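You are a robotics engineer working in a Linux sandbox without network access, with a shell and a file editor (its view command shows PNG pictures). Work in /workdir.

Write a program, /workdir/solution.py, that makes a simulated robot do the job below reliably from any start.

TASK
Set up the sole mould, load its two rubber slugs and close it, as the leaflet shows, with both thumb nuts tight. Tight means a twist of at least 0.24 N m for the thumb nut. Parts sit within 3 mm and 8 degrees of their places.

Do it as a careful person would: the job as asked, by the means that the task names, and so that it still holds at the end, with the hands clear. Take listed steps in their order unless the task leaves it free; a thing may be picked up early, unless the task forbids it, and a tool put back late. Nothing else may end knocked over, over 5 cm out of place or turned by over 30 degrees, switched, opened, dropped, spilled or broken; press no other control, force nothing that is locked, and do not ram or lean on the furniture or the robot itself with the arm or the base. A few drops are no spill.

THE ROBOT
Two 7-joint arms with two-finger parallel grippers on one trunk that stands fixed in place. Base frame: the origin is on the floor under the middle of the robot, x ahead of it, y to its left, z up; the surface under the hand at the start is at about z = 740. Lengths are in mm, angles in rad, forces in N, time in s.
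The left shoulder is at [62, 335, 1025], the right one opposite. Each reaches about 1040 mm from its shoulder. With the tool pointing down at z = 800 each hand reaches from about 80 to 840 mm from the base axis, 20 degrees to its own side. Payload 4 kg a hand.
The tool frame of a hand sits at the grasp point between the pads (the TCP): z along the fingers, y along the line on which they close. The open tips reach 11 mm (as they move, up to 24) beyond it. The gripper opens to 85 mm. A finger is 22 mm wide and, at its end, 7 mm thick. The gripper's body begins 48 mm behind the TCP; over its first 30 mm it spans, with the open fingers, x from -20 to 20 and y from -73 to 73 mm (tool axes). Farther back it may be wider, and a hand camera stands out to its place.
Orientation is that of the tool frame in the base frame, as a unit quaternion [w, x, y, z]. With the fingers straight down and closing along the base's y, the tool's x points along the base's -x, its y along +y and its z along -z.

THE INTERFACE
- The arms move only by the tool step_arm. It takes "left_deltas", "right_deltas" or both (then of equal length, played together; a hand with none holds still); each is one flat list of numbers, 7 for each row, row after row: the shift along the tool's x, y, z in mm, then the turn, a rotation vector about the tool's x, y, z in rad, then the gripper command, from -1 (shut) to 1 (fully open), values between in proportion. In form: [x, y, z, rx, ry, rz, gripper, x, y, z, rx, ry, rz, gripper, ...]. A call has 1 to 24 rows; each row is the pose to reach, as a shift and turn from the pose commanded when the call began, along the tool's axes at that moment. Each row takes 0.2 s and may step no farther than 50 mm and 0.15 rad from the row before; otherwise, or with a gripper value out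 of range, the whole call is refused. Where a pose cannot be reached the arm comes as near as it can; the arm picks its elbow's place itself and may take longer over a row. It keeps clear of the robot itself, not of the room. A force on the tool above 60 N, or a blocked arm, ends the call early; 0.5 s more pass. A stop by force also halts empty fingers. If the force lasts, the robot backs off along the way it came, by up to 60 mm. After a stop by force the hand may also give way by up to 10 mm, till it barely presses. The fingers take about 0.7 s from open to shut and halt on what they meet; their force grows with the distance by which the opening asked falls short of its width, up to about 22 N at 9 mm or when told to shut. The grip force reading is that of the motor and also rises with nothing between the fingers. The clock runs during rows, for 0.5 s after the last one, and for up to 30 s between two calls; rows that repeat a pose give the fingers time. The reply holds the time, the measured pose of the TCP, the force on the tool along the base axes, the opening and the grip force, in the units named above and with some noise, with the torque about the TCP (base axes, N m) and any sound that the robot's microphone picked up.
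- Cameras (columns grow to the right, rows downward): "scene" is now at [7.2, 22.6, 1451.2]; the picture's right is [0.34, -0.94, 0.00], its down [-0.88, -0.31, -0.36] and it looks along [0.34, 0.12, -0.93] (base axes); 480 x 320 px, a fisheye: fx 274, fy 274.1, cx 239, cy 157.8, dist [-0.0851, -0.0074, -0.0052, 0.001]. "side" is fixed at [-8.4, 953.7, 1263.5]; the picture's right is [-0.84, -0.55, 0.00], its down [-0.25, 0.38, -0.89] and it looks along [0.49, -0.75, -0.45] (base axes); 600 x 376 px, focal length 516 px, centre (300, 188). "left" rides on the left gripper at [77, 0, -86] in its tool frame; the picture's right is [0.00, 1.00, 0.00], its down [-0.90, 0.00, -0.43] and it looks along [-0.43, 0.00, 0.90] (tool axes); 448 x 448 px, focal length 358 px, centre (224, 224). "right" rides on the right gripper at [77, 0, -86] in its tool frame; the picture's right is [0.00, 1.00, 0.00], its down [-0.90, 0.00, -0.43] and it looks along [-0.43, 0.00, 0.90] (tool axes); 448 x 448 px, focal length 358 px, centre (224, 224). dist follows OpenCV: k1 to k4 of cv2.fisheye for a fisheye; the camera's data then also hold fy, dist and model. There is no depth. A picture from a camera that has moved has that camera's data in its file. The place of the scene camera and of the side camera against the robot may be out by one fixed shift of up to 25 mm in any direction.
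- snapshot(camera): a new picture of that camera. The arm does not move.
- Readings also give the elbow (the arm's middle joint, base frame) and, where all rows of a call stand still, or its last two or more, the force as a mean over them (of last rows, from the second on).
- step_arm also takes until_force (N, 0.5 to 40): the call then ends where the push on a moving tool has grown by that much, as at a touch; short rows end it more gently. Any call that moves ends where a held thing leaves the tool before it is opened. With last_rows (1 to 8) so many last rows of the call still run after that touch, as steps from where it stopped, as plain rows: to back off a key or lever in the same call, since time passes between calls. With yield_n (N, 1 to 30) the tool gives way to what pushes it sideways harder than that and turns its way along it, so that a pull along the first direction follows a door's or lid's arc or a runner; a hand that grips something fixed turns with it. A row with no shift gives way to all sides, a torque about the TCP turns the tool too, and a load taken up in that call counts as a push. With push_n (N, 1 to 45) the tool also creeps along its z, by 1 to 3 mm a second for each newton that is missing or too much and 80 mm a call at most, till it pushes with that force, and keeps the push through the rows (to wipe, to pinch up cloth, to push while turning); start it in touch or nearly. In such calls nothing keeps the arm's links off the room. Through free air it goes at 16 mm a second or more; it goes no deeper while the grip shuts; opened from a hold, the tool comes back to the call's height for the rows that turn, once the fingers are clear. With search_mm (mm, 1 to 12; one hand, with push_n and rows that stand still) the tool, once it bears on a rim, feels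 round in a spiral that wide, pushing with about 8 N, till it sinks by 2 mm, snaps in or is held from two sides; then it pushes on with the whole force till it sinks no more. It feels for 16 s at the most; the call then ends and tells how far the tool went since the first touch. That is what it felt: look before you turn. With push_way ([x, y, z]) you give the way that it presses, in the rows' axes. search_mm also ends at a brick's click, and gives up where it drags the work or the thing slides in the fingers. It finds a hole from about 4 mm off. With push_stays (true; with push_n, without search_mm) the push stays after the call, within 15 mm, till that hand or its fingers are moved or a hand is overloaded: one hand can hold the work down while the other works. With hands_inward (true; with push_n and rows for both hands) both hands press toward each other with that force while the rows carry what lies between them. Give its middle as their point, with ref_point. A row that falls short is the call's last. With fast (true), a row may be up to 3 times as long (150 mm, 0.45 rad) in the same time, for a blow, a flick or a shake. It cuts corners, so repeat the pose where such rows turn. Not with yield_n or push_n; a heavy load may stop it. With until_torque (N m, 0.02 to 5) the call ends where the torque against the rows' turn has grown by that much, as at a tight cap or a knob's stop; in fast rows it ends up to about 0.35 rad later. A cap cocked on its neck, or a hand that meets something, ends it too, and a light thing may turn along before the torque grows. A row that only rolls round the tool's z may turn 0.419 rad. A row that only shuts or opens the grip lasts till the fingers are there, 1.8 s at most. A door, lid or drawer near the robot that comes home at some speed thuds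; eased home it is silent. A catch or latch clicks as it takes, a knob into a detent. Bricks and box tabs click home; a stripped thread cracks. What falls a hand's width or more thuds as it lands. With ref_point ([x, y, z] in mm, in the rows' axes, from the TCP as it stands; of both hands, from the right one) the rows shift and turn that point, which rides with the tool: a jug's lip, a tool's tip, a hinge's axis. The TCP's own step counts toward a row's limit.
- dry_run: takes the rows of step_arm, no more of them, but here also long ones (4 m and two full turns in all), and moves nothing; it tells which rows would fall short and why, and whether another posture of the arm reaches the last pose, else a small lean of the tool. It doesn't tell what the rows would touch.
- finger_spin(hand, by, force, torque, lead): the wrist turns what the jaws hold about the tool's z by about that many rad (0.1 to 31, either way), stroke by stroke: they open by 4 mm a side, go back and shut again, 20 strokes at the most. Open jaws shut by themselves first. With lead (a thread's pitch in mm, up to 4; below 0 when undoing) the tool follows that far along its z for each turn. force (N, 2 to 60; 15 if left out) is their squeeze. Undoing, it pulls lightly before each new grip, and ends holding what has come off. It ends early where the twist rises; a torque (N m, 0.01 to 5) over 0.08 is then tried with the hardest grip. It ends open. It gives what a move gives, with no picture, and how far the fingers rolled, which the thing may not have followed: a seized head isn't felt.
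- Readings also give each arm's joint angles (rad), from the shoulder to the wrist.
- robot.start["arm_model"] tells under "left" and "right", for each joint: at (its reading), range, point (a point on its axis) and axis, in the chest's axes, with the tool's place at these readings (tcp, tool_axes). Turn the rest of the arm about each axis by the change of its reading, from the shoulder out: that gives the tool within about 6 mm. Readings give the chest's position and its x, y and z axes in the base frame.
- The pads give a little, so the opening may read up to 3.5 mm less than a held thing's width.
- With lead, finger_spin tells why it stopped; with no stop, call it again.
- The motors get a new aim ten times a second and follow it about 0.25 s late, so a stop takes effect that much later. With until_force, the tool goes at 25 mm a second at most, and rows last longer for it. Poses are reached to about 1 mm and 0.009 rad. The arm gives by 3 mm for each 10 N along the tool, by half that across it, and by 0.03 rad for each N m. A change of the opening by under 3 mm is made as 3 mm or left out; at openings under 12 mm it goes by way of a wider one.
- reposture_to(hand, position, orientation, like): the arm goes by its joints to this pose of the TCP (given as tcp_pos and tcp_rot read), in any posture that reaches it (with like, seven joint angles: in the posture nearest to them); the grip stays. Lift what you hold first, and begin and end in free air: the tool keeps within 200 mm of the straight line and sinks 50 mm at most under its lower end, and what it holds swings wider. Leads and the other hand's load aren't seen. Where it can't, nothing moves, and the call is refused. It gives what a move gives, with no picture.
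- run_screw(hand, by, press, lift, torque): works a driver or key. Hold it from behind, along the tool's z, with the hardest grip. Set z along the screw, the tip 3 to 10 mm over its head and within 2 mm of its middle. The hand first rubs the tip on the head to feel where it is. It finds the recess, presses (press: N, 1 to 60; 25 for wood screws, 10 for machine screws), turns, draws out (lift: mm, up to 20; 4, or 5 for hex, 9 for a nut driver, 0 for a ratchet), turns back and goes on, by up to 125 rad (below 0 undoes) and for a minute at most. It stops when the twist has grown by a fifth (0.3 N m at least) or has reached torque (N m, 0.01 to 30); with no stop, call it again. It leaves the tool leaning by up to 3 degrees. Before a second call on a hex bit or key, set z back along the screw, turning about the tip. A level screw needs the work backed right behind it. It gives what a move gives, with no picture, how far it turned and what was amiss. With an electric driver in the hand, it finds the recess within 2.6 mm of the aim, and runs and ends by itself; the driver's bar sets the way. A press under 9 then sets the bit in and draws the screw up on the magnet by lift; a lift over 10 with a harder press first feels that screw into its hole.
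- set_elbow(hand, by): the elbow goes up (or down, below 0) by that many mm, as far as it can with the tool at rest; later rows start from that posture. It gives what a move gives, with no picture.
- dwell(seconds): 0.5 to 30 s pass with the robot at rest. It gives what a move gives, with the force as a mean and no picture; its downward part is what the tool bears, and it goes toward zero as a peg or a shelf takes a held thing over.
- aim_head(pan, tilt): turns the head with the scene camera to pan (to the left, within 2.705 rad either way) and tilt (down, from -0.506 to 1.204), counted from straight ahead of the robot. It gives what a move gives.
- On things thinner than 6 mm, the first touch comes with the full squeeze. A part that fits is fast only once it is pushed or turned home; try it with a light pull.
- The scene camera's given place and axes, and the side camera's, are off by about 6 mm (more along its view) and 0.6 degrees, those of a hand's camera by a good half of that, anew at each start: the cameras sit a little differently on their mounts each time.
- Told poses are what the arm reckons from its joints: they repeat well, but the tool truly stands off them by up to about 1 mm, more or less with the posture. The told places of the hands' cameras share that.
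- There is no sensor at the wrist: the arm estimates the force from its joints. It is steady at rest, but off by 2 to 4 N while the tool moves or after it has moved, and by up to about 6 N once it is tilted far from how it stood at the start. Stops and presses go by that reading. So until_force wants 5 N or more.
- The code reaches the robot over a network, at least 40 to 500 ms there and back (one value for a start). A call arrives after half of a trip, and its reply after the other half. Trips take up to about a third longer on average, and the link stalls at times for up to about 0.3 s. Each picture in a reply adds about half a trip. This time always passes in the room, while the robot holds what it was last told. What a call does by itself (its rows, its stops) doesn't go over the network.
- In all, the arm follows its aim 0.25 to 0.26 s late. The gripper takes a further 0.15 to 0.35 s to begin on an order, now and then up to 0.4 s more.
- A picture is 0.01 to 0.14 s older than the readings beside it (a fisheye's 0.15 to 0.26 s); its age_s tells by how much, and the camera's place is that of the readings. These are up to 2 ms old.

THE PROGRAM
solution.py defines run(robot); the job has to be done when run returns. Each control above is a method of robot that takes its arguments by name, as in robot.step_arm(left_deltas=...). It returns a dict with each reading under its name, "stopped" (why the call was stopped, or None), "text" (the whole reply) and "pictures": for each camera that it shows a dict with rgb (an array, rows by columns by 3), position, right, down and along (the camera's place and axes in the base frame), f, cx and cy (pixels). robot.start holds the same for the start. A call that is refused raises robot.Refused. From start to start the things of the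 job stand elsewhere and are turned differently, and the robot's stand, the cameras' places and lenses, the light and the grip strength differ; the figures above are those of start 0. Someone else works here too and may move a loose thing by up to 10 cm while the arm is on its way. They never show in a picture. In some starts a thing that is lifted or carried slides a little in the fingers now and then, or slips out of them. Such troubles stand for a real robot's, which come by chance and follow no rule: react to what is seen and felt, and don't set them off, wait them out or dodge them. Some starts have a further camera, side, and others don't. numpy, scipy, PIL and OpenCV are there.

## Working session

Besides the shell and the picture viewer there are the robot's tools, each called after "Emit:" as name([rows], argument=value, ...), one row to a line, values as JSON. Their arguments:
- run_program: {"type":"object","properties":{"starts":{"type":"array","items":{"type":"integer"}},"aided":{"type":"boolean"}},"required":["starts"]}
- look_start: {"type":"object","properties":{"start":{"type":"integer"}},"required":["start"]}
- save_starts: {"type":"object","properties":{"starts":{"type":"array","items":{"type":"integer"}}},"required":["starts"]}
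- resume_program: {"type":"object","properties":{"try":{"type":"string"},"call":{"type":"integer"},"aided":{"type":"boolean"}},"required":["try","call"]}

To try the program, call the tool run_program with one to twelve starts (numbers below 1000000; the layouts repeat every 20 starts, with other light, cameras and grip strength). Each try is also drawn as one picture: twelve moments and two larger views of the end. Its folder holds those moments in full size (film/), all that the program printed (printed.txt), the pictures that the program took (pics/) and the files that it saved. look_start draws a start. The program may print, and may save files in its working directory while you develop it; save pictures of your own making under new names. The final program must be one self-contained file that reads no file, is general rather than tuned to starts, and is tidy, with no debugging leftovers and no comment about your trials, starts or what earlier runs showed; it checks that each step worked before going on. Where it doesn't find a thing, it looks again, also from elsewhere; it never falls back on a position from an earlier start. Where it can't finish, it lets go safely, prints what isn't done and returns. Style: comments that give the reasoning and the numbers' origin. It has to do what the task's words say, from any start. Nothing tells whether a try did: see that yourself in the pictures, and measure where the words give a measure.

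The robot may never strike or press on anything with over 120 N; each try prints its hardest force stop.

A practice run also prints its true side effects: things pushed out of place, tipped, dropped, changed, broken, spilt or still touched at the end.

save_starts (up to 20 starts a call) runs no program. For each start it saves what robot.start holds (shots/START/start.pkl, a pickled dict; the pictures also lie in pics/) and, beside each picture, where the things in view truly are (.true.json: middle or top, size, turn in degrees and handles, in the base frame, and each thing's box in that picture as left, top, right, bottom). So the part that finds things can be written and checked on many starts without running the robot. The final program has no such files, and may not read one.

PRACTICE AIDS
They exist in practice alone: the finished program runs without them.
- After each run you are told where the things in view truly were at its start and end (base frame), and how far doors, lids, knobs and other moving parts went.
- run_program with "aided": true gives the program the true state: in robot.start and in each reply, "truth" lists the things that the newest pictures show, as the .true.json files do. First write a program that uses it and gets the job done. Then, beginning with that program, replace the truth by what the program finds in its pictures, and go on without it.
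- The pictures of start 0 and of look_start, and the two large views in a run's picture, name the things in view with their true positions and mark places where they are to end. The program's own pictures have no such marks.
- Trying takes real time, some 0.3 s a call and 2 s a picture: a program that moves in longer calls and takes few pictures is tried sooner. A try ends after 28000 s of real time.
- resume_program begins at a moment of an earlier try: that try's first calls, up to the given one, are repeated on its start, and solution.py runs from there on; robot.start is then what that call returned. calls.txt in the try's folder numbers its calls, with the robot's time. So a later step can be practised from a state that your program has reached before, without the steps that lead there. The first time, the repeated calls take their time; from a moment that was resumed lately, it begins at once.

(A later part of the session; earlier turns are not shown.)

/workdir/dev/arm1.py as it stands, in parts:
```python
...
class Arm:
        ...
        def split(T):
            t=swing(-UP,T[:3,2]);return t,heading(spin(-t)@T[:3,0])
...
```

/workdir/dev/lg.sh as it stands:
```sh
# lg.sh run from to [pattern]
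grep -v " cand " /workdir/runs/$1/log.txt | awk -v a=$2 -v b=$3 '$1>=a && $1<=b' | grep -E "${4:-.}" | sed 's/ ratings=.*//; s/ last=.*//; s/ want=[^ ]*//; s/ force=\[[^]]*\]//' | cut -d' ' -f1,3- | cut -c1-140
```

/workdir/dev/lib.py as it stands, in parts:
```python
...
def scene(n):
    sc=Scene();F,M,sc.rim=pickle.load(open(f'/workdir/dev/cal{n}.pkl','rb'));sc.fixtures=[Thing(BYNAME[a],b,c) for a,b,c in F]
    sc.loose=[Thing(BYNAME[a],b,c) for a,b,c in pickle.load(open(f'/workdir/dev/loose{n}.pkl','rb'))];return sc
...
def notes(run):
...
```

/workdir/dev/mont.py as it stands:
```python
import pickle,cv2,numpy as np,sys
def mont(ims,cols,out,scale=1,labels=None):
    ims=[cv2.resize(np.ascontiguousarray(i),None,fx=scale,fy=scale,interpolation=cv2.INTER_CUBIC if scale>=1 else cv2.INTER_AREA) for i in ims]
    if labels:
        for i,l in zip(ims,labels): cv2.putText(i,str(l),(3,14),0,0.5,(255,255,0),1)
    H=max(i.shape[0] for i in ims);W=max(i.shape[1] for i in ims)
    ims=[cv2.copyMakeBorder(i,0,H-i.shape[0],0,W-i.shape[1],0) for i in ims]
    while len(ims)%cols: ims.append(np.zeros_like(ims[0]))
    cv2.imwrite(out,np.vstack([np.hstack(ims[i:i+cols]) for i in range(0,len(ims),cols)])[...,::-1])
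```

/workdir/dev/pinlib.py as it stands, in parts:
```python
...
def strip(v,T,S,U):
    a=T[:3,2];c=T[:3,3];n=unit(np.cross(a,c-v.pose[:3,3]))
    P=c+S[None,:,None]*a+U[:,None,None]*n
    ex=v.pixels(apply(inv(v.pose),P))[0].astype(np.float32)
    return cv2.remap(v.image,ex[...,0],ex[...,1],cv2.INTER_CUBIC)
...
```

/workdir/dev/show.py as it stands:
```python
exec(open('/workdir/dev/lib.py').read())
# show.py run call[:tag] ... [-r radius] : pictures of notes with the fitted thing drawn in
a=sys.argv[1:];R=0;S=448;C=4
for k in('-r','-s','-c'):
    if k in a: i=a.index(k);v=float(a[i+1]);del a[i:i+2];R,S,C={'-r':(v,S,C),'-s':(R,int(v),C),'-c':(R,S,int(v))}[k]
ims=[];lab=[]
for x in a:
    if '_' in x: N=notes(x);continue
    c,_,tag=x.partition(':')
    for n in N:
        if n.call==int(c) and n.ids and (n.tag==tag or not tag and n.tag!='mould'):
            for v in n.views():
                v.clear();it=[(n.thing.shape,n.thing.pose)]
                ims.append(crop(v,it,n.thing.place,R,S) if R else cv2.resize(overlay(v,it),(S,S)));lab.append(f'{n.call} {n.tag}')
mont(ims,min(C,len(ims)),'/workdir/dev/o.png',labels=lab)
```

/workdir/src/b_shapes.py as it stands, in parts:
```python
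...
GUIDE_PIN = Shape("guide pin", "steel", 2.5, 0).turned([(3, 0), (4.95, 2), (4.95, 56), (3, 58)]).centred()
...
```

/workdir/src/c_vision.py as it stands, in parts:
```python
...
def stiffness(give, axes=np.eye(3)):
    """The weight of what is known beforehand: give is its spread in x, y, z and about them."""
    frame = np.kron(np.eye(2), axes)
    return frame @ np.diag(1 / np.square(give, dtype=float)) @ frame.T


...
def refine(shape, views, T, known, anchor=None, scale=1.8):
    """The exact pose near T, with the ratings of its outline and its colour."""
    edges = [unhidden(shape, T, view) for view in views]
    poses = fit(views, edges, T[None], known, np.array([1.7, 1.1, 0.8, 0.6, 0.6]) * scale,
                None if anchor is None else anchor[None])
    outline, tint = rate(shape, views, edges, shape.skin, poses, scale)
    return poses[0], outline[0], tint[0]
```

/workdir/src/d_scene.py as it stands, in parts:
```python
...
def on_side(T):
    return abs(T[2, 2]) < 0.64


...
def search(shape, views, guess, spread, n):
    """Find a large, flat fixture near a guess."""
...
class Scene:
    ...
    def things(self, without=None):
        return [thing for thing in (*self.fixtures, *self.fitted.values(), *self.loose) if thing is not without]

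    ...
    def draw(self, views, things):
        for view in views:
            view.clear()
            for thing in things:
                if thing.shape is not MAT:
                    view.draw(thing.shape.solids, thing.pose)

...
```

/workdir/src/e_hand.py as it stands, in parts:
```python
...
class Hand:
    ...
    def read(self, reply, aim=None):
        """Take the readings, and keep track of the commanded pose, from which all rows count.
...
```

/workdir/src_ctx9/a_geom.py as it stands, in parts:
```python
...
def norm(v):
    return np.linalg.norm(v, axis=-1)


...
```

View /workdir/dev/o.png

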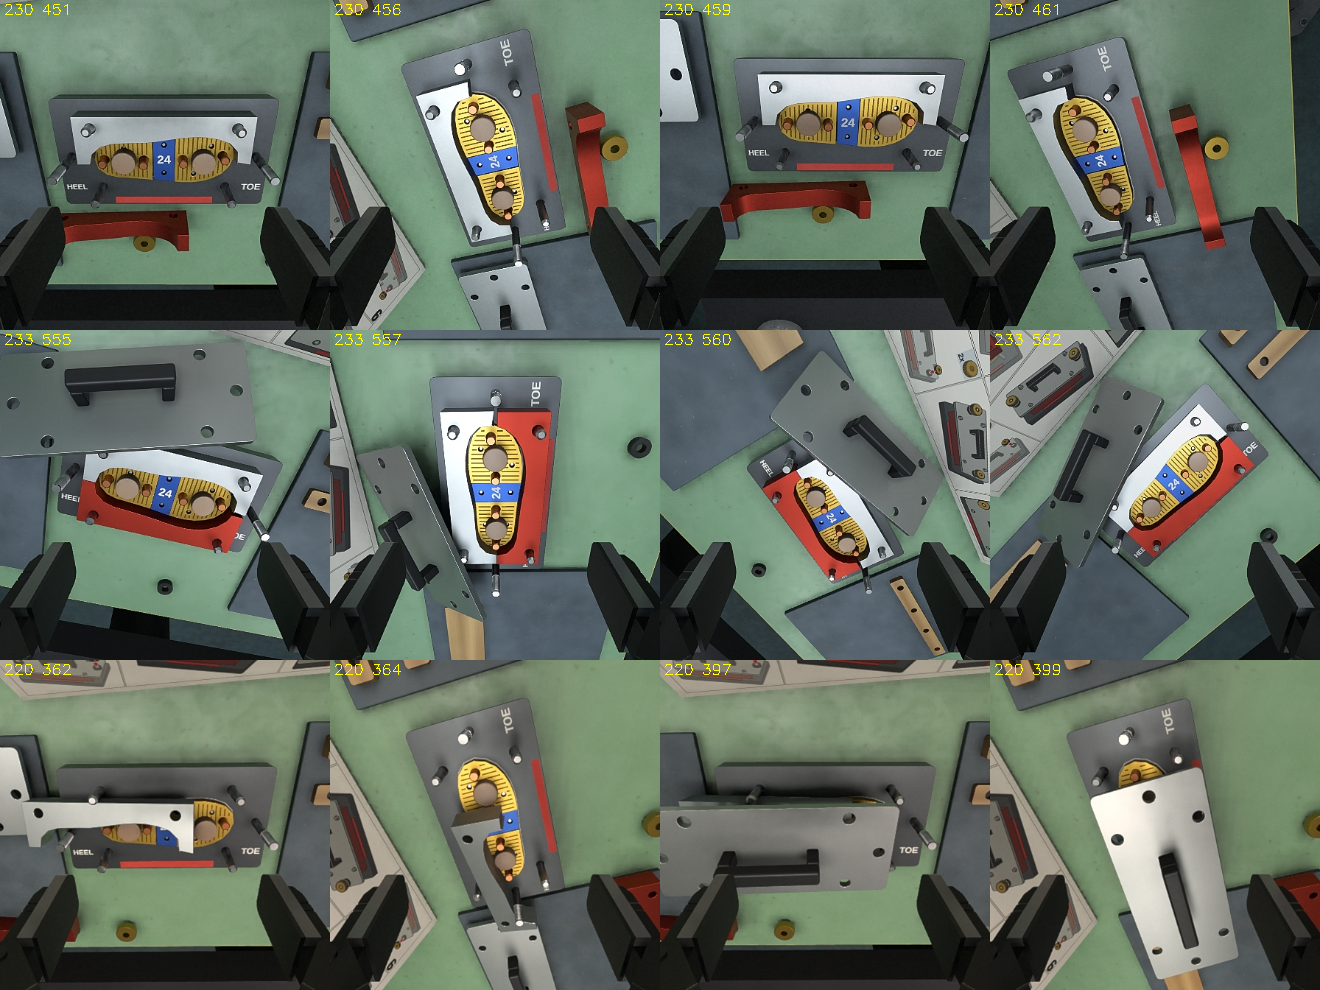

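```bash
cd /workdir; cat > dev/drops.py <<'E'
import glob,re,sys
tot=0;runs=0;hit=0;C={}
for d in sorted(glob.glob('/workdir/runs/'+(sys.argv[1] if len(sys.argv)>1 else '0[12]*')+'/log.txt')):
    L=[l for l in open(d) if ' cand ' not in l];o=[];inj=False;g=0;last=0
    for l in L:
        w=l.split()
        if len(w)<3: continue
        if w[2]=='INJECT': inj=True
        if w[2]=='grasp': g+=1;last=(int(w[0]),float(w[1][:-1]));inj=False
        if w[2]=='TROUBLE' and 'left the fingers' in l:
            if not inj: n=re.search('the (.*) left',l)[1];o.append(f'{n}#{g}+{int(w[0])-last[0]}c/{float(w[1][:-1])-last[1]:.0f}s');C[n]=C.get(n,0)+1
            inj=False
    if g>3: runs+=1;tot+=g
    if o: hit+=1;print(d.split('/')[-2],f'({g} grasps)',*o)
print(runs,hit,tot,C)
E
python3 dev/drops.py; cat dev/slides.py | head -20; cat src/e_hand.py
```

```text
013_start41 (23 grasps) core pin#9+2c/5s red half#23+2c/7s
013_start43 (24 grasps) thumb nut#23+14c/19s
013_start49 (14 grasps) guide pin#14+23c/35s
016_start75 (22 grasps) heel plate#2+2c/4s
017_start83 (23 grasps) toe plate#4+2c/4s core pin#6+2c/3s
017_start88 (22 grasps) silver half#14+2c/4s red half#16+1c/1s
017_start98 (22 grasps) core pin#4+2c/4s slug#10+2c/6s
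020_start105 (16 grasps) guide pin#12+1c/4s
021_start209 (11 grasps) toe plate#6+1c/2s guide pin#10+2c/4s
022_start206 (11 grasps) heel plate#2+2c/5s
023_start225 (30 grasps) guide pin#13+2c/5s guide pin#18+2c/4s
023_start230 (18 grasps) guide pin#14+1c/3s
66 12 1156 {'core pin': 3, 'red half': 2, 'thumb nut': 1, 'guide pin': 6, 'heel plate': 2, 'toe plate': 2, 'silver half': 1, 'slug': 1}
import re,sys,glob
for r in sorted(glob.glob('/workdir/runs/'+sys.argv[1])):
    first=False;o=[]
    for l in open(r+'/log.txt'):
        if ' grasp ' in l: first=True
        elif ' load ' in l and first:
            first=False
            off=[float(x) for x in re.search(r'off=\[([^]]*)\]',l).group(1).split()]
            if max(abs(off[0]),abs(off[2]))>1.6 or abs(off[4])>2.2: o.append(l.split()[0]+' '+l.split()[3]+' '+str([off[0],off[2],off[4]]))
    print(r[-11:],'; '.join(o))


# ----------------------------------------------------------------------------
# The arms
# ----------------------------------------------------------------------------
UPPER_ARM, FOREARM, HAND_LENGTH = 421.0, 314.4, 309.4  # between the joints of arm_model
ROW_TURN = 7.0  # 24 such rows stay under half a turn, where a rotation vector would wrap


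def surface(solids, step):
    points = []
    for solid in solids:
        spans = zip(solid.corners.min(0), solid.corners.max(0))
        grid = np.array(list(itertools.product(*[np.linspace(a, b, int((b - a) / step) + 2) for a, b in spans])))
        depth = -(grid @ solid.planes[:, :3].T + solid.planes[:, 3]).max(1)
        points += [solid.corners, grid[(depth > -0.1) & (depth < step / 3)]]
    return np.vstack(points)


# Palm, motor housing, camera and wrist in tool axes, measured in pictures of the hand.
BODY = surface([block((-20, 20), (-25, 25), (-79, -47)), block((-53, 40), (-38, 38), (-127, -79)),
                block((40, 99), (-16, 16), (-127, -79)), block((-50, 80), (-50, 50), (-360, -127))], 25)


@functools.lru_cache(None)
def finger_points(width):
    solids = finger_solids(width)
    return surface(solids[0::3] + solids[1::3], 7), surface(solids[2::3], 14)


def finger_room(relief, poses, width, margin):
    """Least height of the fingers over all that is within margin of them, for each pose.

    The points on the links are so far apart that a stud would fit between them, so these get more.
    """
    pads, links = finger_points(round(width))
    return np.minimum(relief.headroom(poses, pads, margin), relief.headroom(poses, links, margin + 4.5))


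def headroom(relief, poses, width, margin):
    """The same for the whole hand."""
    return np.minimum(finger_room(relief, poses, width, margin), relief.headroom(poses, BODY, margin + 9) - 5)


def straight(start, end, step):
    distance, angle = gap(start, end)
    n = int(max(distance / step, angle / ROW_TURN)) + 1
    return [blend(start, end, (i + 1) / n) for i in range(n)]


def flight(start, end, via, extra_turn):
    """Poses from start to end, turning evenly about the vertical; at a via point the fingers hang down."""
    places = np.array([start[:3, 3], *via, end[:3, 3]])
    leans = np.array([swing(-UP, start[:3, 2]), *[np.zeros(3) for _ in via], swing(-UP, end[:3, 2])])
    upright = spin(-leans[0]) @ start[:3, :3]
    yaw = wrap(heading(spin(-leans[-1]) @ end[:3, 0]) - heading(upright[:, 0])) + extra_turn
    rows = np.maximum(norm(np.diff(places, axis=0)) / 35, norm(np.diff(leans, axis=0)) / 4) + 0.01
    knots = np.r_[0, np.cumsum(rows)] / rows.sum()
    fastest = abs(yaw) + (norm(np.diff(leans, axis=0)) / np.diff(knots)).max()
    s = np.linspace(0, 1, int(max(rows.sum(), fastest / ROW_TURN)) + 2)
    places, leans = [np.transpose([np.interp(s, knots, column) for column in a.T]) for a in (places, leans)]
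    poses = np.tile(np.eye(4), (len(s), 1, 1))
    poses[:, :3, 3], poses[:, :3, :3] = places, spin(leans) @ spin(np.outer(s * yaw, UP)) @ upright
    return poses


class Hand:
    def __init__(self, robot, side):
        self.robot, self.side = robot, side
        self.sign = sign = 1 if side == "left" else -1
        self.shoulder = np.add(robot.start["chest position"], (62, 335 * sign, 0))
        self.park = pose((300, 580 * sign, 1020)) @ turn(z=-90) @ DOWN  # beyond the other hand's reach
        self.barred = []  # poses at which the arm has stuck
        self.opening = 85.0
        self.load, self.span = None, 0.0  # the thing in the fingers, with its pose in tool axes, and its width
        self.read(robot.start)
        # A picture's told place strays from the told tool by up to 1.6 mm, so the camera is reckoned from the tool.
        picture = robot.start["pictures"][side]
        axes = Rotation.from_matrix(np.transpose([picture[axis] for axis in ("right", "down", "along")]))
        self.told_camera = self.camera = inv(self.pose) @ pose(picture["position"], axes.as_matrix())
        self.gains, self.pads = np.ones(3, np.float32), None

    def read(self, reply, aim=None):
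        """Take the readings, and keep track of the commanded pose, from which all rows count.

        After an early end it is only known to be near the measured one. Joint
        friction scatters single readings by 0.5 mm, so later ones are averaged in.
        """
        def reading(name):
            return np.array(reply[f"{self.side}_{name}"], float)

        self.pose = pose(reading("tcp_pos"), Rotation.from_quat(np.roll(reading("tcp_rot"), -1)).as_matrix())
        self.width, self.force, self.elbow = float(reading("gripper_width")), reading("contact_force"), reading("elbow")
        self.joints = reading("joint angles")
        self.readings = 0 if aim is None else self.readings + 1
        self.aim = self.pose if aim is None else blend(aim, self.pose, max(1 / self.readings, 0.2))

    def posture(self, poses):
        """With the elbow up: its place, the wrist's distance, and the angles of the last three joints."""
        x, z = poses[..., :3, 0], poses[..., :3, 2]
        wrist = poses[..., :3, 3] - HAND_LENGTH * z - self.shoulder
        out, d = unit(wrist), np.clip(norm(wrist), 110, 735)[..., None]
        along = (UPPER_ARM ** 2 - FOREARM ** 2 + d ** 2) / (2 * d)
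        elbow = along * out + np.sqrt(UPPER_ARM ** 2 - along ** 2) * unit(UP - out * out[..., 2:])
        forearm = unit(wrist - elbow)
        hinge = np.cross(forearm, z)
        roll = angle_between(np.cross(z, hinge), x) * np.where(dot(hinge, x) < 0, self.sign, -self.sign)
        return (elbow + self.shoulder, norm(wrist), angle_between(hinge, np.cross(UP, out)),
                angle_between(forearm, z), roll)

    def strain(self, poses, with_roll=True):
        """0 for an easy pose, 1 near the arm's limits.

        The elbow's range allows 245 to 735 mm from shoulder to wrist; the wrist
        bends by 117 degrees and rolls by 175, and is singular when straight.
        The other arm, when parked, stands upright at its shoulder and its hand.
        """
        elbow, distance, twist, bend, roll = self.posture(poses)
        place, wrist = poses[..., :3, 3], poses[..., :3, 3] - HAND_LENGTH * poses[..., :3, 2]
        apart = np.min([norm(point[..., :2] - post[:2] * (1, -1)) for post in (self.shoulder, self.park[:3, 3])
                        for point in (place, wrist, (wrist + elbow) / 2)], axis=0)
        terms = [(distance - 640) / 80, (330 - distance) / 70, (twist - 50) / 40, (bend - 95) / 17, (35 - bend) / 20,
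                 (abs(roll) - 110) / 42 * with_roll, (230 - apart) / 60, 0 * roll]
        for T in self.barred:
            terms.append(2 - norm(place - T[:3, 3]) / 60 - angle_between(poses[..., :3, 0], T[:3, 0]) / 40)
        return np.max(terms, axis=0)

    def play(self, poses, **options):
        """Run through poses, one to a row. Returns False if the arm did not get to the last."""
        for i in range(0, len(poses), 24):
            some = np.array(poses[i:i + 24])
            moves = inv(self.aim) @ some
            rows = np.c_[moves[:, :3, 3], np.radians(rotvec(moves[:, :3, :3])), [self.opening / 42.5 - 1] * len(some)]
            reply = self.robot.step_arm(**{f"{self.side}_deltas": rows.ravel().tolist()}, **options)
            early = reply["stopped"] or "push_n" in options or any("reach" in key for key in reply)
            self.read(reply, None if early else some[-1])
            if self.load and self.width < self.span - 5:
                raise Dropped(f"the {self.load.shape.name} left the fingers")
            if early:
                return False
        return True

    def move(self, goal, step=15):
        """A short straight move through free air."""
        for _ in range(3):
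            self.play(straight(self.aim, goal, step) + [goal])
            distance, angle = gap(self.pose, goal)
            if distance < 0.9 and angle < 0.6:
                return
            self.aim, self.readings = self.pose, 1
        if distance > 3 or angle > 2:
            raise Trouble(f"the {self.side} arm does not get to its pose")

    def feel(self, goal, force):
        """Go slowly to goal; True if something was met on the way. Short rows end it gently."""
        return not self.play(straight(self.aim, goal, 2.5), until_force=force)

    def sink(self, goal, force, slow=()):
        """Go straight down on to goal; True if something was met on the way.

        A stop takes effect 0.25 s late, so rows are short near the heights in slow, where a touch is likely.
        """
        heights = [self.aim[2, 3] - goal[2, 3]]
        while heights[-1] > 0:
            heights.append(max(heights[-1] - (1.2 if any(-3 < heights[-1] - h < 5 for h in slow) else 3.5), 0))
        return not self.play([raised(goal, height) for height in heights], until_force=force)

    def grip(self, opening):
        self.opening = min(opening, 85.0)
        self.play([self.aim])

    def route(self, start, end, relief, load, width, roll=None):
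        """Poses that go up, across and down, no higher than needed; None if the arm cannot follow any.

        A load is carried low, so that a slip does no harm, but 40 mm up, which
        clears all but the tallest parts wherever they may have been put.
        Empty fingers stay above those too. The wrist's roll, where it has been
        read, tells which way round the hand must turn to stay off its stop.
        """
        limit = max(1.1, *(self.strain(np.array([start, end]), False) + 0.1))
        middle = (start[:3, 3] + end[:3, 3]) / 2
        detours = [[middle + (x, y, 0)] for x in (0, -120, 120, -240) for y in (0, -120, 120)]
        found = []
        for via in [[]] + detours:
            for extra_turn in (0, 360, -360):
                poses = flight(start, end, via, extra_turn)
                rolls = np.degrees(np.unwrap(np.radians(self.posture(poses)[-1])))
                rolls = abs(rolls + (0 if roll is None else 360 * round((roll - rolls[0]) / 360)))
                if rolls[-1] > 180 or rolls.max() > max(155, rolls[0], rolls[-1]) + 8:
                    continue
                if load:
                    points = apply(load.pose, load.shape.edges[::2, :3])
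                    lift = np.maximum(14 - np.minimum(relief.headroom(poses, points, 21), headroom(relief, poses, width, 21)),
                                      TABLE + 40 - (poses[:, 2, :3] @ points.T + poses[:, 2, 3:]).min(1))
                else:
                    lift = np.maximum(20 - headroom(relief, poses, width, 21), TABLE + 100 - poses[:, 2, 3])
                apart = abs(np.subtract.outer(*[np.arange(len(poses))] * 2))
                poses[:, 2, 3] = (poses[:, 2, 3] + np.maximum(lift, 0) - 15 * np.maximum(apart - 1, 0)).max(1)
                if self.strain(poses, False).max() < limit:
                    found.append((len(poses) + lift.max() / 5, poses))
            if found and not via and lift.max() < 130:
                break
        if not found:
            return None
        poses = min(found, key=lambda entry: entry[0])[1]
        # The arm follows a row late; a repeated pose keeps it from cutting the corners.
        return straight(start, poses[0], 30) + list(poses) + [poses[-1]] + straight(poses[-1], end, 25) + [end]

    def travel(self, goal, relief):
        trail = [self.aim]
        for _ in range(3):
            poses = self.route(self.aim, goal, relief, self.load, self.width, np.degrees(self.joints[6]))
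            if poses is None:
                break
            arrived = self.play(poses)
            # The arm lets its elbow drift, and then meets limits that it need not.
            if norm(self.posture(self.pose)[0] - self.elbow) > 70:
                self.read(self.robot.set_elbow(hand=self.side, by=200), self.aim if arrived else None)
            if arrived:
                distance, angle = gap(self.pose, goal)
                return self.move(goal) if distance > 0.9 or angle > 0.6 else None
            trail += poses[:np.argmin([np.dot(gap(T, self.pose), (1, 5)) for T in poses])] + [self.aim]
        # The way it came is the one sure way out of a corner.
        if len(trail) > 1:
            self.barred.append(self.pose)
            self.play([T for a, b in zip(trail[::-1], trail[-2::-1]) for T in straight(a, b, 45)])
        raise Trouble(f"the {self.side} arm finds no way")

    def retire(self, relief):
        """Go to the parking place. An upper arm that is twisted round would soon run its shoulder into a stop."""
        if gap(self.pose, self.park)[0] > 10:
            self.travel(self.park, relief)
        if abs(self.joints[2]) > 1.4:
            self.read(self.robot.reposture_to(
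                hand=self.side, position=self.park[:3, 3].tolist(),
                orientation=np.roll(Rotation.from_matrix(self.park[:3, :3]).as_quat(), 1).tolist(),
                like=[-0.8, 0.12, 0.0, 1.82, 0.0, 1.2, 0.82 - 1.57 * self.sign]))  # its angles there with the elbow up

    def picture(self):
        return self.robot.snapshot(camera=self.side)["pictures"][self.side]

    def view(self):
        return View(self.picture(), self)

    def viewpoint(self, point, height, relief, sides):
        """The cost and the pose of the best look at a point from that height.

        Sides are the headings in which the camera should best stand off the hand.
        """
        centred = DOWN @ shift(0.477 * height - 77, 0, 86 - height)  # the camera looks 25.5 degrees aslant
        yaws, leans = np.array(list(itertools.product(range(0, 360, 15), (0, -13, 13, -26, 26)))).T
        poses = np.array([pose(point) @ turn(z=yaw + 180) @ turn(y=lean) @ centred for yaw, lean in zip(yaws, leans)])
        cramped = np.maximum(20 - headroom(relief, poses, 85, 21), 0)
        poses[:, 2, 3] += cramped
        sight = point + np.linspace(0.15, 1, 18)[:, None, None] * (poses[:, :3] @ (77, 0, -86, 1) - point)
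        hidden = (relief.under(sight, 6) > sight[..., 2] + 5).any(0)
        strain = self.strain(poses)
        costs = (abs(wrap(np.subtract.outer(yaws, sides))).min(1) / 50 + abs(leans) / 26 + (leans < 0) * 0.3
                 + cramped / 30 + 3 * hidden + np.where(strain < 1, strain, np.inf))
        return costs.min(), poses[costs.argmin()]
```

```bash
cd /workdir; cat > dev/drops2.py <<'E'
import glob,re,sys
for d in sorted(glob.glob('/workdir/runs/'+(sys.argv[1] if len(sys.argv)>1 else '0[12]*')+'/log.txt')):
    L=[l for l in open(d) if ' cand ' not in l];inj=False;m=None
    for i,l in enumerate(L):
        w=l.split()
        if len(w)<3: continue
        if w[2]=='INJECT': inj=True
        if w[2]=='grasp': inj=False
        if w[2]=='measure': m=l
        if w[2]=='TROUBLE' and 'left the fingers' in l:
            if not inj:
                n=re.search('the (.*) left',l)[1];nx=next((x for x in L[i:] if ' measure '+n in x),'')
                f=lambda x:(re.search(r'\[[^]]*\] t\d+',x) or ['-'])[0]
                rp=[x for x in L[max(i-3,0):i] if ' reply ' in x]
                print(d.split('/')[-2],w[0],n,f(m),'->',f(nx),rp[-1].split('reply')[1][:90].strip() if rp else '')
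            inj=False
E
python3 dev/drops2.py
```

```text
013_start41 345 core pin [302.1 70.7 761.2] t0 -> [493.0 288.5 786.3] t0 stopped=stopped in row 9 (left hand): the held thing left the tool; the commanded pose is
013_start41 675 red half [366.6 603.4 762.0] t0 -> [415.9 369.4 762.0] t0 stopped=stopped in row 24 (left hand): the held thing left the tool; the commanded pose i
013_start43 685 thumb nut [336.0 10.0 748.0] t0 -> [487.7 -31.5 816.0] t0 stopped=stopped in row 2 (right hand): the held thing left the tool; the commanded pose i
013_start49 460 guide pin [575.5 -38.9 778.0] t0 -> [441.3 184.1 769.0] t90 stopped=stopped in row 16 (left hand): the held thing left the tool; the commanded pose i
016_start75 98 heel plate [365.5 -333.7 745.0] t0 -> [363.1 -248.4 753.9] t0 stopped=stopped in row 9 (right hand): the held thing left the tool; the commanded pose i
017_start83 139 toe plate [425.9 -134.4 754.0] t0 -> [422.6 -97.7 753.9] t0 stopped=stopped in row 6 (right hand): the held thing left the tool; the commanded pose i
017_start83 198 core pin [520.1 -315.9 761.4] t0 -> [512.9 -221.4 768.4] t0 stopped=stopped in row 7 (right hand): the held thing left the tool; the commanded pose i
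017_start88 348 silver half [362.4 397.1 762.0] t0 -> [402.7 301.9 777.0] t0 stopped=stopped in row 9 (left hand): the held thing left the tool; the commanded pose is
017_start88 393 red half [278.9 399.0 761.9] t0 -> [277.7 399.2 761.1] t0 stopped=stopped in row 6 (right hand): the held thing left the tool; the commanded pose i
017_start98 137 core pin [470.4 -102.3 761.4] t0 -> [462.1 -8.0 769.8] t0 stopped=stopped in row 7 (left hand): the held thing left the tool; the commanded pose is
017_start98 259 slug [541.2 -220.1 754.6] t99 -> [499.1 20.8 762.6] t40 stopped=stopped in row 17 (right hand): the held thing left the tool; the commanded pose
020_start105 330 guide pin [440.2 -35.7 793.0] t0 -> [426.4 27.2 800.5] t19 stopped=stopped in row 14 (right hand): the held thing left the tool; the commanded pose
021_start209 178 toe plate [448.7 -152.7 754.0] t0 -> [448.7 -149.2 754.0] t0 stopped=stopped in row 6 (left hand): the held thing left the tool; the commanded pose is
021_start209 266 guide pin [574.8 -165.8 777.9] t0 -> [489.0 115.0 835.9] t32 stopped=stopped in row 10 (right hand): the held thing left the tool; the commanded pose
022_start206 94 heel plate [725.3 -95.1 745.0] t0 -> [670.6 -2.1 745.0] t0 stopped=stopped in row 9 (right hand): the held thing left the tool; the commanded pose i
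023_start225 335 guide pin [525.0 -316.0 777.9] t0 -> [498.6 -125.1 754.0] t90 stopped=stopped in row 11 (right hand): the held thing left the tool; the commanded pose
023_start225 434 guide pin [317.4 64.8 745.0] t90 -> [333.0 82.6 745.0] t90 stopped=stopped in row 7 (right hand): the held thing left the tool; the commanded pose i
023_start230 360 guide pin [575.3 -166.1 778.0] t0 -> [574.7 -165.8 778.0] t0 stopped=stopped in row 6 (left hand): the held thing left the tool; the commanded pose is
```

```bash
cd /workdir; sh dev/lg.sh 023_start231 225 445 "slug|TROUBLE|INJECT|seated (red|silver)" | head -40; python3 dev/show.py 023_start231 $(grep -E "seated slug" runs/023_start231/log.txt | awk '$1>377 && $1<436 {print $1":seated"}' | uniq | head -2) -r 40 -s 260 -c 5
```

```text
226 plan right slug c2.5 p0 o16 seat[540.0 127.0]
228 measure slug s0.84 [344.4 145.0 747.0] t0 tru[1.4 -0.02 -0.01]t0 joint=0.85 moved=[0.87 0.05 -0.02]
228 plan right slug c2.2 p0 o16 seat[540.0 127.0]
233 grasp slug s1.00 tru[1.4 -0.02 -0.01]t0 short=0.36 width=25.6
235 INJECT what=slug at=[441.9 136.0 813.9] k=5 of=11
238 TROUBLE text=the slug left the fingers
245 seated slug s0.08 off=[3.4 -4.1 -0.1] turn=[0.02 0.47 0.02]
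245 seated slug s0.81 tru[0.66 -0.96 0.2]t0 off=[0.98 1.2 0.43] turn=[-0.17 -0.18 -0.03]
249 seated slug s0.70 tru[0.51 -0.96 0.43]t0 off=[0.75 1.3 0.59] turn=[0.22 1.1 0.02]
249 seated slug s0.81 tru[0.66 -0.96 0.2]t0 off=[0.97 1.1 0.43] turn=[-0.17 -0.18 -0.05]
257 plan left slug c2.7 p0 o16 seat[540.0 214.0]
260 measure slug s0.77 [420.3 203.3 747.0] t0 tru[0.26 -0.73 0.01]t0 joint=0.86 moved=[-0.29 -0.52 0]
260 plan left slug c2.2 p0 o16 seat[540.0 214.0]
263 grasp slug s1.00 tru[0.26 -0.73 0.01]t0 short=0.73 width=25.6
266 load slug s0.78 tru[-0.11 -0.87 -1.1]t1 rated=[0.68 0.78] off=[-0.56 -0.11 1.3 0 -3.5 -0]
272 seated slug s0.72 tru[0.24 0.14 0.66]t0 off=[-1.6 0.09 0.69] turn=[0.17 0.01 -0.02]
374 INJECT what=silver half at=[477.9 454.7 845.8] k=2 of=15
377 TROUBLE text=the silver half left the fingers
403 seated silver half s0.87 tru[0.41 -0.51 -0.39]t0 off=[0.5 -0.04 -0.39] turn=[-0.01 -0.26 0.05]
421 seated red half s0.85 tru[0.36 -0.57 -0.14]t0 off=[-0.53 0.87 -0.15] turn=[0.14 -0.05 -0.16]
428 seated slug s0.79 tru[-0.1 -0.61 0.54]t0 off=[0.9 2.2 0.52] turn=[-0.29 -0.12 0.09]
432 seated slug s0.77 tru[-0.29 -0.29 0.62]t0 off=[0.84 2.2 0.68] turn=[-0.12 0.26 -0.12]
432 seated slug s0.76 tru[0.25 -0.27 -0.05]t0 off=[-1.4 0.56 -0.06] turn=[-0.54 -0.08 0.03]
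432 seated silver half s0.91 tru[0.14 -0.07 -0.38]t0 off=[-0.15 0.36 -0.39] turn=[-0.29 -0.07 0.02]
432 seated red half s0.83 tru[0.41 -0.5 -0.19]t0 off=[-0.7 1.7 -0.21] turn=[0.55 -0.05 -0.15]
436 measure slug s0.69 [541.7 125.8 781.0] t0 tru[-0.28 -0.19 0.01]t0 joint=0.8 moved=[1.5 -0.75 -0.01]
436 TROUBLE text=no grip is free on the slug
440 seated slug s0.79 tru[-0.17 -0.53 0.68]t0 off=[0.77 2.2 0.64] turn=[-0.28 -0.23 0.04]
440 seated slug s0.82 tru[0.11 -0.33 0.13]t0 off=[-1.4 0.52 0.09] turn=[-0.51 -0.08 0.02]
440 seated silver half s0.93 tru[0.07 0.01 -0.18]t0 off=[-0.25 0.39 -0.21] turn=[-0.2 -0.17 0.02]
440 seated red half s0.84 tru[0.29 -0.45 -0.05]t0 off=[-0.84 1.7 -0.08] turn=[0.32 -0.28 -0.09]
444 measure slug s0.65 [541.7 125.8 781.0] t0 tru[-0.33 -0.21 0.01]t0 joint=0.76 moved=[-0.05 -0.03 0]
444 TROUBLE text=no grip is free on the slug
```

```bash
cd /workdir; cat > dev/t63.py <<'E'
import glob,re,numpy as np
A=[]
for d in sorted(glob.glob('/workdir/runs/0(17|23)*'.replace('(17|23)','[12][73]')+'/log.txt')):
    L=open(d).read().split('\n');o=[]
    for i,l in enumerate(L):
        if ' seated slug' in l and any(' down ' in x for x in L[i-3:i]):
            off=[float(x) for x in re.search(r'off=\[([^]]*)\]',l)[1].split()];ld=[x for x in L[i-9:i] if ' load slug' in x];pl=[x for x in L[i-14:i] if ' plan ' in x]
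            dn=[x for x in L[i-3:i] if ' down ' in x][-1]
            o.append(f"{off[0]:5.1f}{off[1]:5.1f} {pl[-1].split()[3][0]}{pl[-1].split()[6]:4s} ld{re.search(r'off=(.[^]]*.)',ld[-1])[1]:38s} dn{re.search(r'err=(.[^]]*.)',dn)[1]}");A.append(off)
    for x in o: print(d.split('/')[-2],x)
A=np.array(A);print(A.mean(0),A.std(0),np.sort(np.hypot(A[:,0],A[:,1])).round(1))
E
python3 dev/t63.py | cut -c1-130
```

```text
013_start41   0.7 -2.3 lp0   ld[0.73 0.03 0.15 0.02 -0.17 0]          dn[0.01 0.04 0.28]
013_start41  -0.9 -1.3 lp0   ld[-2.2 0.12 2.7 0.06 1 -0.01]           dn[-0.39 0.41 0.89]
013_start41  -1.2 -0.4 lp0   ld[-0.02 -0.04 -0.08 -0 0.05 -0]         dn[0.69 0.01 0.61]
013_start43  -0.1  0.7 rp0   ld[-0.23 0.1 0.04 0.02 -0.33 -0]         dn[0.95 0.42 0.28]
013_start43   0.2  0.0 rp0   ld[-0.11 -0.17 0.22 -0.06 0.09 0]        dn[0.17 -0.57 0.16]
013_start49  -0.1  0.9 lp0   ld[-0.51 0.07 0 0.03 -0.26 -0]           dn[-0.03 0.48 0.63]
013_start49  -0.3  0.8 rp0   ld[-0.11 -0.1 0.12 0.01 0.12 -0]         dn[0.31 0.03 0.41]
013_start55   0.2  1.2 lp0   ld[0.11 -0.32 0.05 -0.06 -0.14 -0]       dn[0.3 -0.15 0.48]
013_start55   0.3  0.1 rp0   ld[0.04 -0.08 0.27 -0.01 0.1 0]          dn[0.18 -0.33 -0.07]
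017_start83  -0.5  0.3 rp0   ld[-0.11 -0.04 -0.03 0.03 0.21 -0]       dn[0.18 0.36 -0.03]
017_start83   0.7  0.5 lp0   ld[-0.23 -0.03 0.13 0.01 -0.41 -0]       dn[0.57 -0.01 0.36]
017_start84  -0.9  0.3 rp0   ld[-0.14 -0.01 0.21 -0.02 0.18 0]        dn[0.3 0.6 0.13]
017_start84   0.9 -0.0 lp0   ld[-0.16 -0.04 0.02 0 -0.23 -0]          dn[0.31 -0.5 0.26]
017_start85   0.2  0.5 lp0   ld[0.1 -0.07 0.23 -0.03 0.24 0]          dn[0.17 -0.23 0.14]
017_start85   1.0  0.5 lp0   ld[-0.02 0.02 0.14 -0.03 -0.17 -0]       dn[0.12 -0.61 0.16]
017_start86   0.5  0.8 rp14  ld[-0.15 0.06 0.1 -0.01 0.37 -0.03]      dn[0.66 -0.78 0.26]
017_start86   0.2  0.0 lp0   ld[-0.29 0.01 0.12 -0.03 0.12 -0]        dn[0.58 -0.48 0.17]
017_start88  -0.8 -0.6 rp0   ld[-0.41 -0 0.06 -0.03 0.05 0]           dn[-0.48 0.58 0.17]
017_start88  -1.5  0.5 rp0   ld[-0.64 -0 1.2 -0.07 -3.4 -0.04]        dn[0.85 0.17 -0.45]
017_start89  -0.2  0.4 lp0   ld[0.1 0.02 0.09 -0.05 -0.03 0]          dn[0.37 0.26 0.08]
017_start89  -0.3 -0.1 rp0   ld[-0.43 -0.11 0.08 -0.04 0.1 0]         dn[-0.22 -0.11 0.29]
017_start90   0.6 -0.8 lp0   ld[-1.4 0.08 2.3 0.09 -0.65 0.01]        dn[0.03 0.29 -0.86]
017_start90   0.3  0.3 rp0   ld[-0.18 -0.01 -0.18 0.01 -0.14 0]       dn[0.37 0.2 0.3]
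017_start91  -0.8 -0.5 rp0   ld[-0.01 -0.03 -0.04 -0.02 0.11 0]       dn[-0.34 0.67 0.15]
017_start91  -0.6  0.5 lp0   ld[-1.3 -0.06 0.87 -0.07 -2.6 -0.03]     dn[0.88 -0.39 -0.31]
017_start92  -0.5  0.9 lp0   ld[-0.57 -0.12 -0.12 -0.05 0.21 -0]      dn[0.85 0.33 0.31]
017_start92  -0.2  0.2 rp14  ld[0.3 -0.01 0.12 0 0.36 0.01]           dn[0.18 0.09 -0.17]
017_start97  -0.3  1.2 lp0   ld[-0.16 -0.03 0.16 -0.02 -0.21 0]       dn[1.2 0.21 0.02]
017_start97   0.0  1.2 lp0   ld[0.13 0.01 0.23 -0.01 -0.02 -0]        dn[0.98 0.24 0.09]
017_start98   0.4  1.0 rp0   ld[-0.72 -0.01 0.8 -0.04 -2.7 -0.02]     dn[0.3 0.68 0.08]
017_start98   0.2  1.2 rp14  ld[0.52 0.14 0.25 0.03 0.3 0.11]         dn[1.0 -0.25 1.6]
023_start220  -0.5  0.7 rp0   ld[-0.38 -0.15 0.05 -0.08 0.04 0]        dn[0.41 0.11 0.03]
023_start220   1.4  0.7 lp14  ld[-0.35 -0.01 0.02 0.02 -0.1 -0.07]     dn[0.46 0.23 0.04]
023_start222  -0.6 -0.6 rp0   ld[-0.09 -0.08 0.24 -0.06 0.03 0]        dn[-0.03 0.03 -0.05]
023_start222  -1.0  0.1 rp14  ld[-0.44 0.18 -0 0.06 0.26 0.21]         dn[0.31 0.49 0.19]
023_start224   0.5  0.5 lp0   ld[-0.38 0.04 0.04 0 -0.35 -0]           dn[0.11 -0.23 0.12]
023_start224  -0.3 -0.3 rp0   ld[-0.23 -0.12 0.04 -0.03 -0.13 0]       dn[-0.26 -0.05 -0.04]
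023_start225  -0.8 -0.3 lp0   ld[-0.11 -0.02 -0.03 -0.04 -0.04 -0]     dn[0.24 0 -0.1]
023_start225   0.8  0.3 lp0   ld[0.28 0.07 0.14 0.01 -0.28 -0]         dn[0.23 -0.38 0.25]
023_start228   0.3 -0.1 lp0   ld[-0.21 0.03 -0.12 -0.04 -0.41 -0]      dn[-0.5 -0.38 0.31]
023_start228  -0.2  0.4 rp0   ld[0.12 -0.02 0.26 -0.02 -0.37 -0.01]    dn[0.33 0.25 -0.09]
023_start230  -0.1  1.1 lp0   ld[-0.06 -0.16 0.15 -0.08 0.19 -0]       dn[0.38 0.41 0.07]
023_start230   0.1  0.5 rp0   ld[-0.16 0.05 -0.03 -0.05 -0.1 -0]       dn[0.21 -0.14 0.39]
023_start231  -1.6  0.1 lp0   ld[-0.56 -0.11 1.3 0 -3.5 -0]            dn[-0.05 0.23 -0.56]
023_start233  -0.1 -0.5 lp0   ld[-0.1 -0.07 0.2 -0.01 0.2 0]           dn[0.15 0.13 0.36]
023_start233   0.3  0.5 lp0   ld[-0.46 -0.01 0.14 -0.02 -0.1 0]        dn[0.52 0.14 0.43]
023_start234   0.1 -0.7 lp0   ld[-0.22 -0.03 0.1 -0 0.15 -0]           dn[-0.53 0.08 0.66]
023_start234  -0.2  0.2 lp14  ld[-0.26 -0.07 -0.1 -0.04 0.23 -0.14]    dn[0.09 0.16 0.07]
[-0.09354167  0.22375     0.42229167] [0.63128668 0.68467944 0.19613175] [0.2 0.2 0.3 0.3 0.3 0.3 0.3 0.4 0.4 0.5 0.5 0.5 0.5 0.5 
 0.7 0.8 0.8 0.8 0.8 0.8 0.8 0.8 0.9 0.9 0.9 0.9 1.  1.  1.  1.  1.  1.1
 1.1 1.1 1.2 1.2 1.2 1.2 1.3 1.6 1.6 1.6 1.6 2.4]
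```

```bash
cd /workdir; cat > dev/t64.py <<'E'
exec(open('/workdir/dev/lib.py').read())
import re
for d in sorted(glob.glob('/workdir/runs/0[12]*/log.txt')):
    run=d.split('/')[-2]
    if int(run[:3])<16: continue
    L=[l for l in open(d) if ' measure ' in l and float(re.search(r' s(-?[\d.]+) ',l)[1])<0.55 and float(re.search(r'joint=(-?[\d.]+)',l)[1])>0.45]
    if not L: continue
    N=notes(run)
    for n in N:
        if n.text+'\n' in L and not (n.thing.shape is GUIDE_PIN and on_side(n.thing.pose)):
            V=n.views();t=n.thing;n.scene.draw(V,[x for x in n.scene.things() if not(x.shape is t.shape and norm(x.place-t.place)<15)])
            print(run,n.text[:120],np.round(refine(t.shape,V[-1:],t.pose,stiffness((2,2,.15,.3,.3,1)))[1:],2))
E
python3 dev/t64.py | cut -c1-170
```

```text
016_start62 86 193s measure heel plate s0.00 [397.1 15.1 753.9] t0 joint=0.49 moved=[-0.46 -0.02 0.02] last=[0 0 0] ratings=[0 0] [0. 0.]
016_start71 232 461s measure slug s0.00 [342.6 145.1 747.0] t0 joint=0.47 moved=[-0.12 0.3 0.01] last=[-0.01 -0.02 0] ratings=[0 0] [0. 0.]
017_start92 442 1045s measure collar s0.46 [360.8 301.4 745.0] t0 joint=0.85 moved=[0.03 -0.48 -0.03] last=[0.15 -0.12 -0.02] rating [0.79 0.9 ]
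017_start97 103 219s measure toe plate s0.01 [457.3 -101.3 753.9] t0 joint=0.51 moved=[0.26 -0.16 0.02] last=[0.1 0.08 0] ratings=[0 [0.02 0.06]
017_start97 408 786s measure collar s0.06 [431.1 207.5 805.5] t82 joint=0.47 moved=[-0.42 2.0 28.6] last=[-0.05 -0.87 -0.02] ratings [0.27 0.  ]
020_start100 263 499s measure slug s0.00 [325.0 196.0 747.0] t0 joint=0.48 moved=[-0.92 -0.82 0] last=[-0.01 0.01 0] ratings=[0 0] [0. 0.]
020_start100 347 670s measure guide pin s0.45 [490.1 326.0 803.0] t0 joint=0.5 moved=[-1.4 10.1 -0] last=[0.01 0.11 -0] ratings=[0.45 [0.43 0.85]
020_start102 367 882s measure guide pin s0.35 [440.3 113.8 793.0] t0 joint=0.66 moved=[0.19 -0.35 -0.39] last=[0.5 -0.03 0] ratings=[ [0.49 0.26]
020_start105 396 904s measure guide pin s0.19 [525.2 -251.5 778.0] t0 tru[0.24 0.47 0.01]t0 joint=0.83 moved=[0.38 -0.21 -0] last=[0. [0.82 0.  ]
020_start114 81 180s measure size insert s0.00 [538.6 -171.0 754.0] t0 joint=0.5 moved=[-0.57 -0.55 0.04] last=[0.01 -0.02 -0] rating [0.   0.01]
020_start115 69 169s measure size insert s0.00 [448.2 -116.4 753.9] t0 joint=0.47 moved=[0.41 0.72 0.01] last=[-0.01 -0 0] ratings=[0 [0.   0.01]
020_start115 340 716s measure guide pin s0.54 [490.5 63.7 793.0] t0 joint=0.61 moved=[-0.08 -0.01 -0] last=[0.06 0.01 -0.01] ratings= [0.54 0.98]
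020_start119 325 624s measure guide pin s0.47 [488.7 113.8 793.0] t0 joint=0.59 moved=[0.08 0.38 -0] last=[0.2 0.22 -0] ratings=[0.47 [0.4 1. ]
020_start93 360 758s measure guide pin s0.51 [539.8 -36.0 793.0] t0 joint=0.59 moved=[-0.01 0.3 0] last=[0.01 -0.01 0] ratings=[0.51 [0.52 0.82]
020_start93 401 852s measure guide pin s0.30 [540.4 -35.9 793.0] t0 joint=0.7 moved=[0.62 0.42 -0.2] last=[0.55 -0.2 0.01] ratings=[ [0.6  0.17]
021_start206 360 833s measure guide pin s0.48 [530.6 195.1 793.0] t0 joint=0.5 moved=[-1.6 7.2 -0] last=[0.09 -0.65 -0] ratings=[0.48 [0.47 0.88]
021_start215 102 260s measure size insert s0.18 [452.0 20.8 752.1] t156 tru[0.04 -0.18 0.12]t157 joint=0.81 moved=[-0.09 -0.18 0.71]  [0.74 0.  ]
021_start215 120 313s measure size insert s0.20 [452.2 20.9 752.0] t156 tru[0.19 -0.14 0.01]t157 joint=0.85 moved=[0.11 0.05 0.55] la [0.8 0. ]
022_start212 249 565s measure guide pin s0.19 [625.5 -115.0 777.9] t0 tru[0.47 0.97 -0.1]t0 joint=0.78 moved=[0.57 0.96 -0.12] [0.76 0.  ]
023_start220 88 198s measure heel plate s0.00 [448.5 15.2 754.0] t180 joint=0.47 moved=[0.76 -0.08 0.02] [0. 0.]
023_start227 361 788s measure core pin s0.16 [545.2 105.5 777.6] t3 tru[0.16 0.46 1.6]t0 joint=0.73 moved=[0.85 -0.24 1.2] [0.64 0.  ]
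023_start234 258 535s measure core pin s0.44 [708.4 60.0 752.4] t0 tru[0.42 0.95 0.36]t0 joint=0.75 moved=[-0.2 0.1 0] [0.76 0.22]
```

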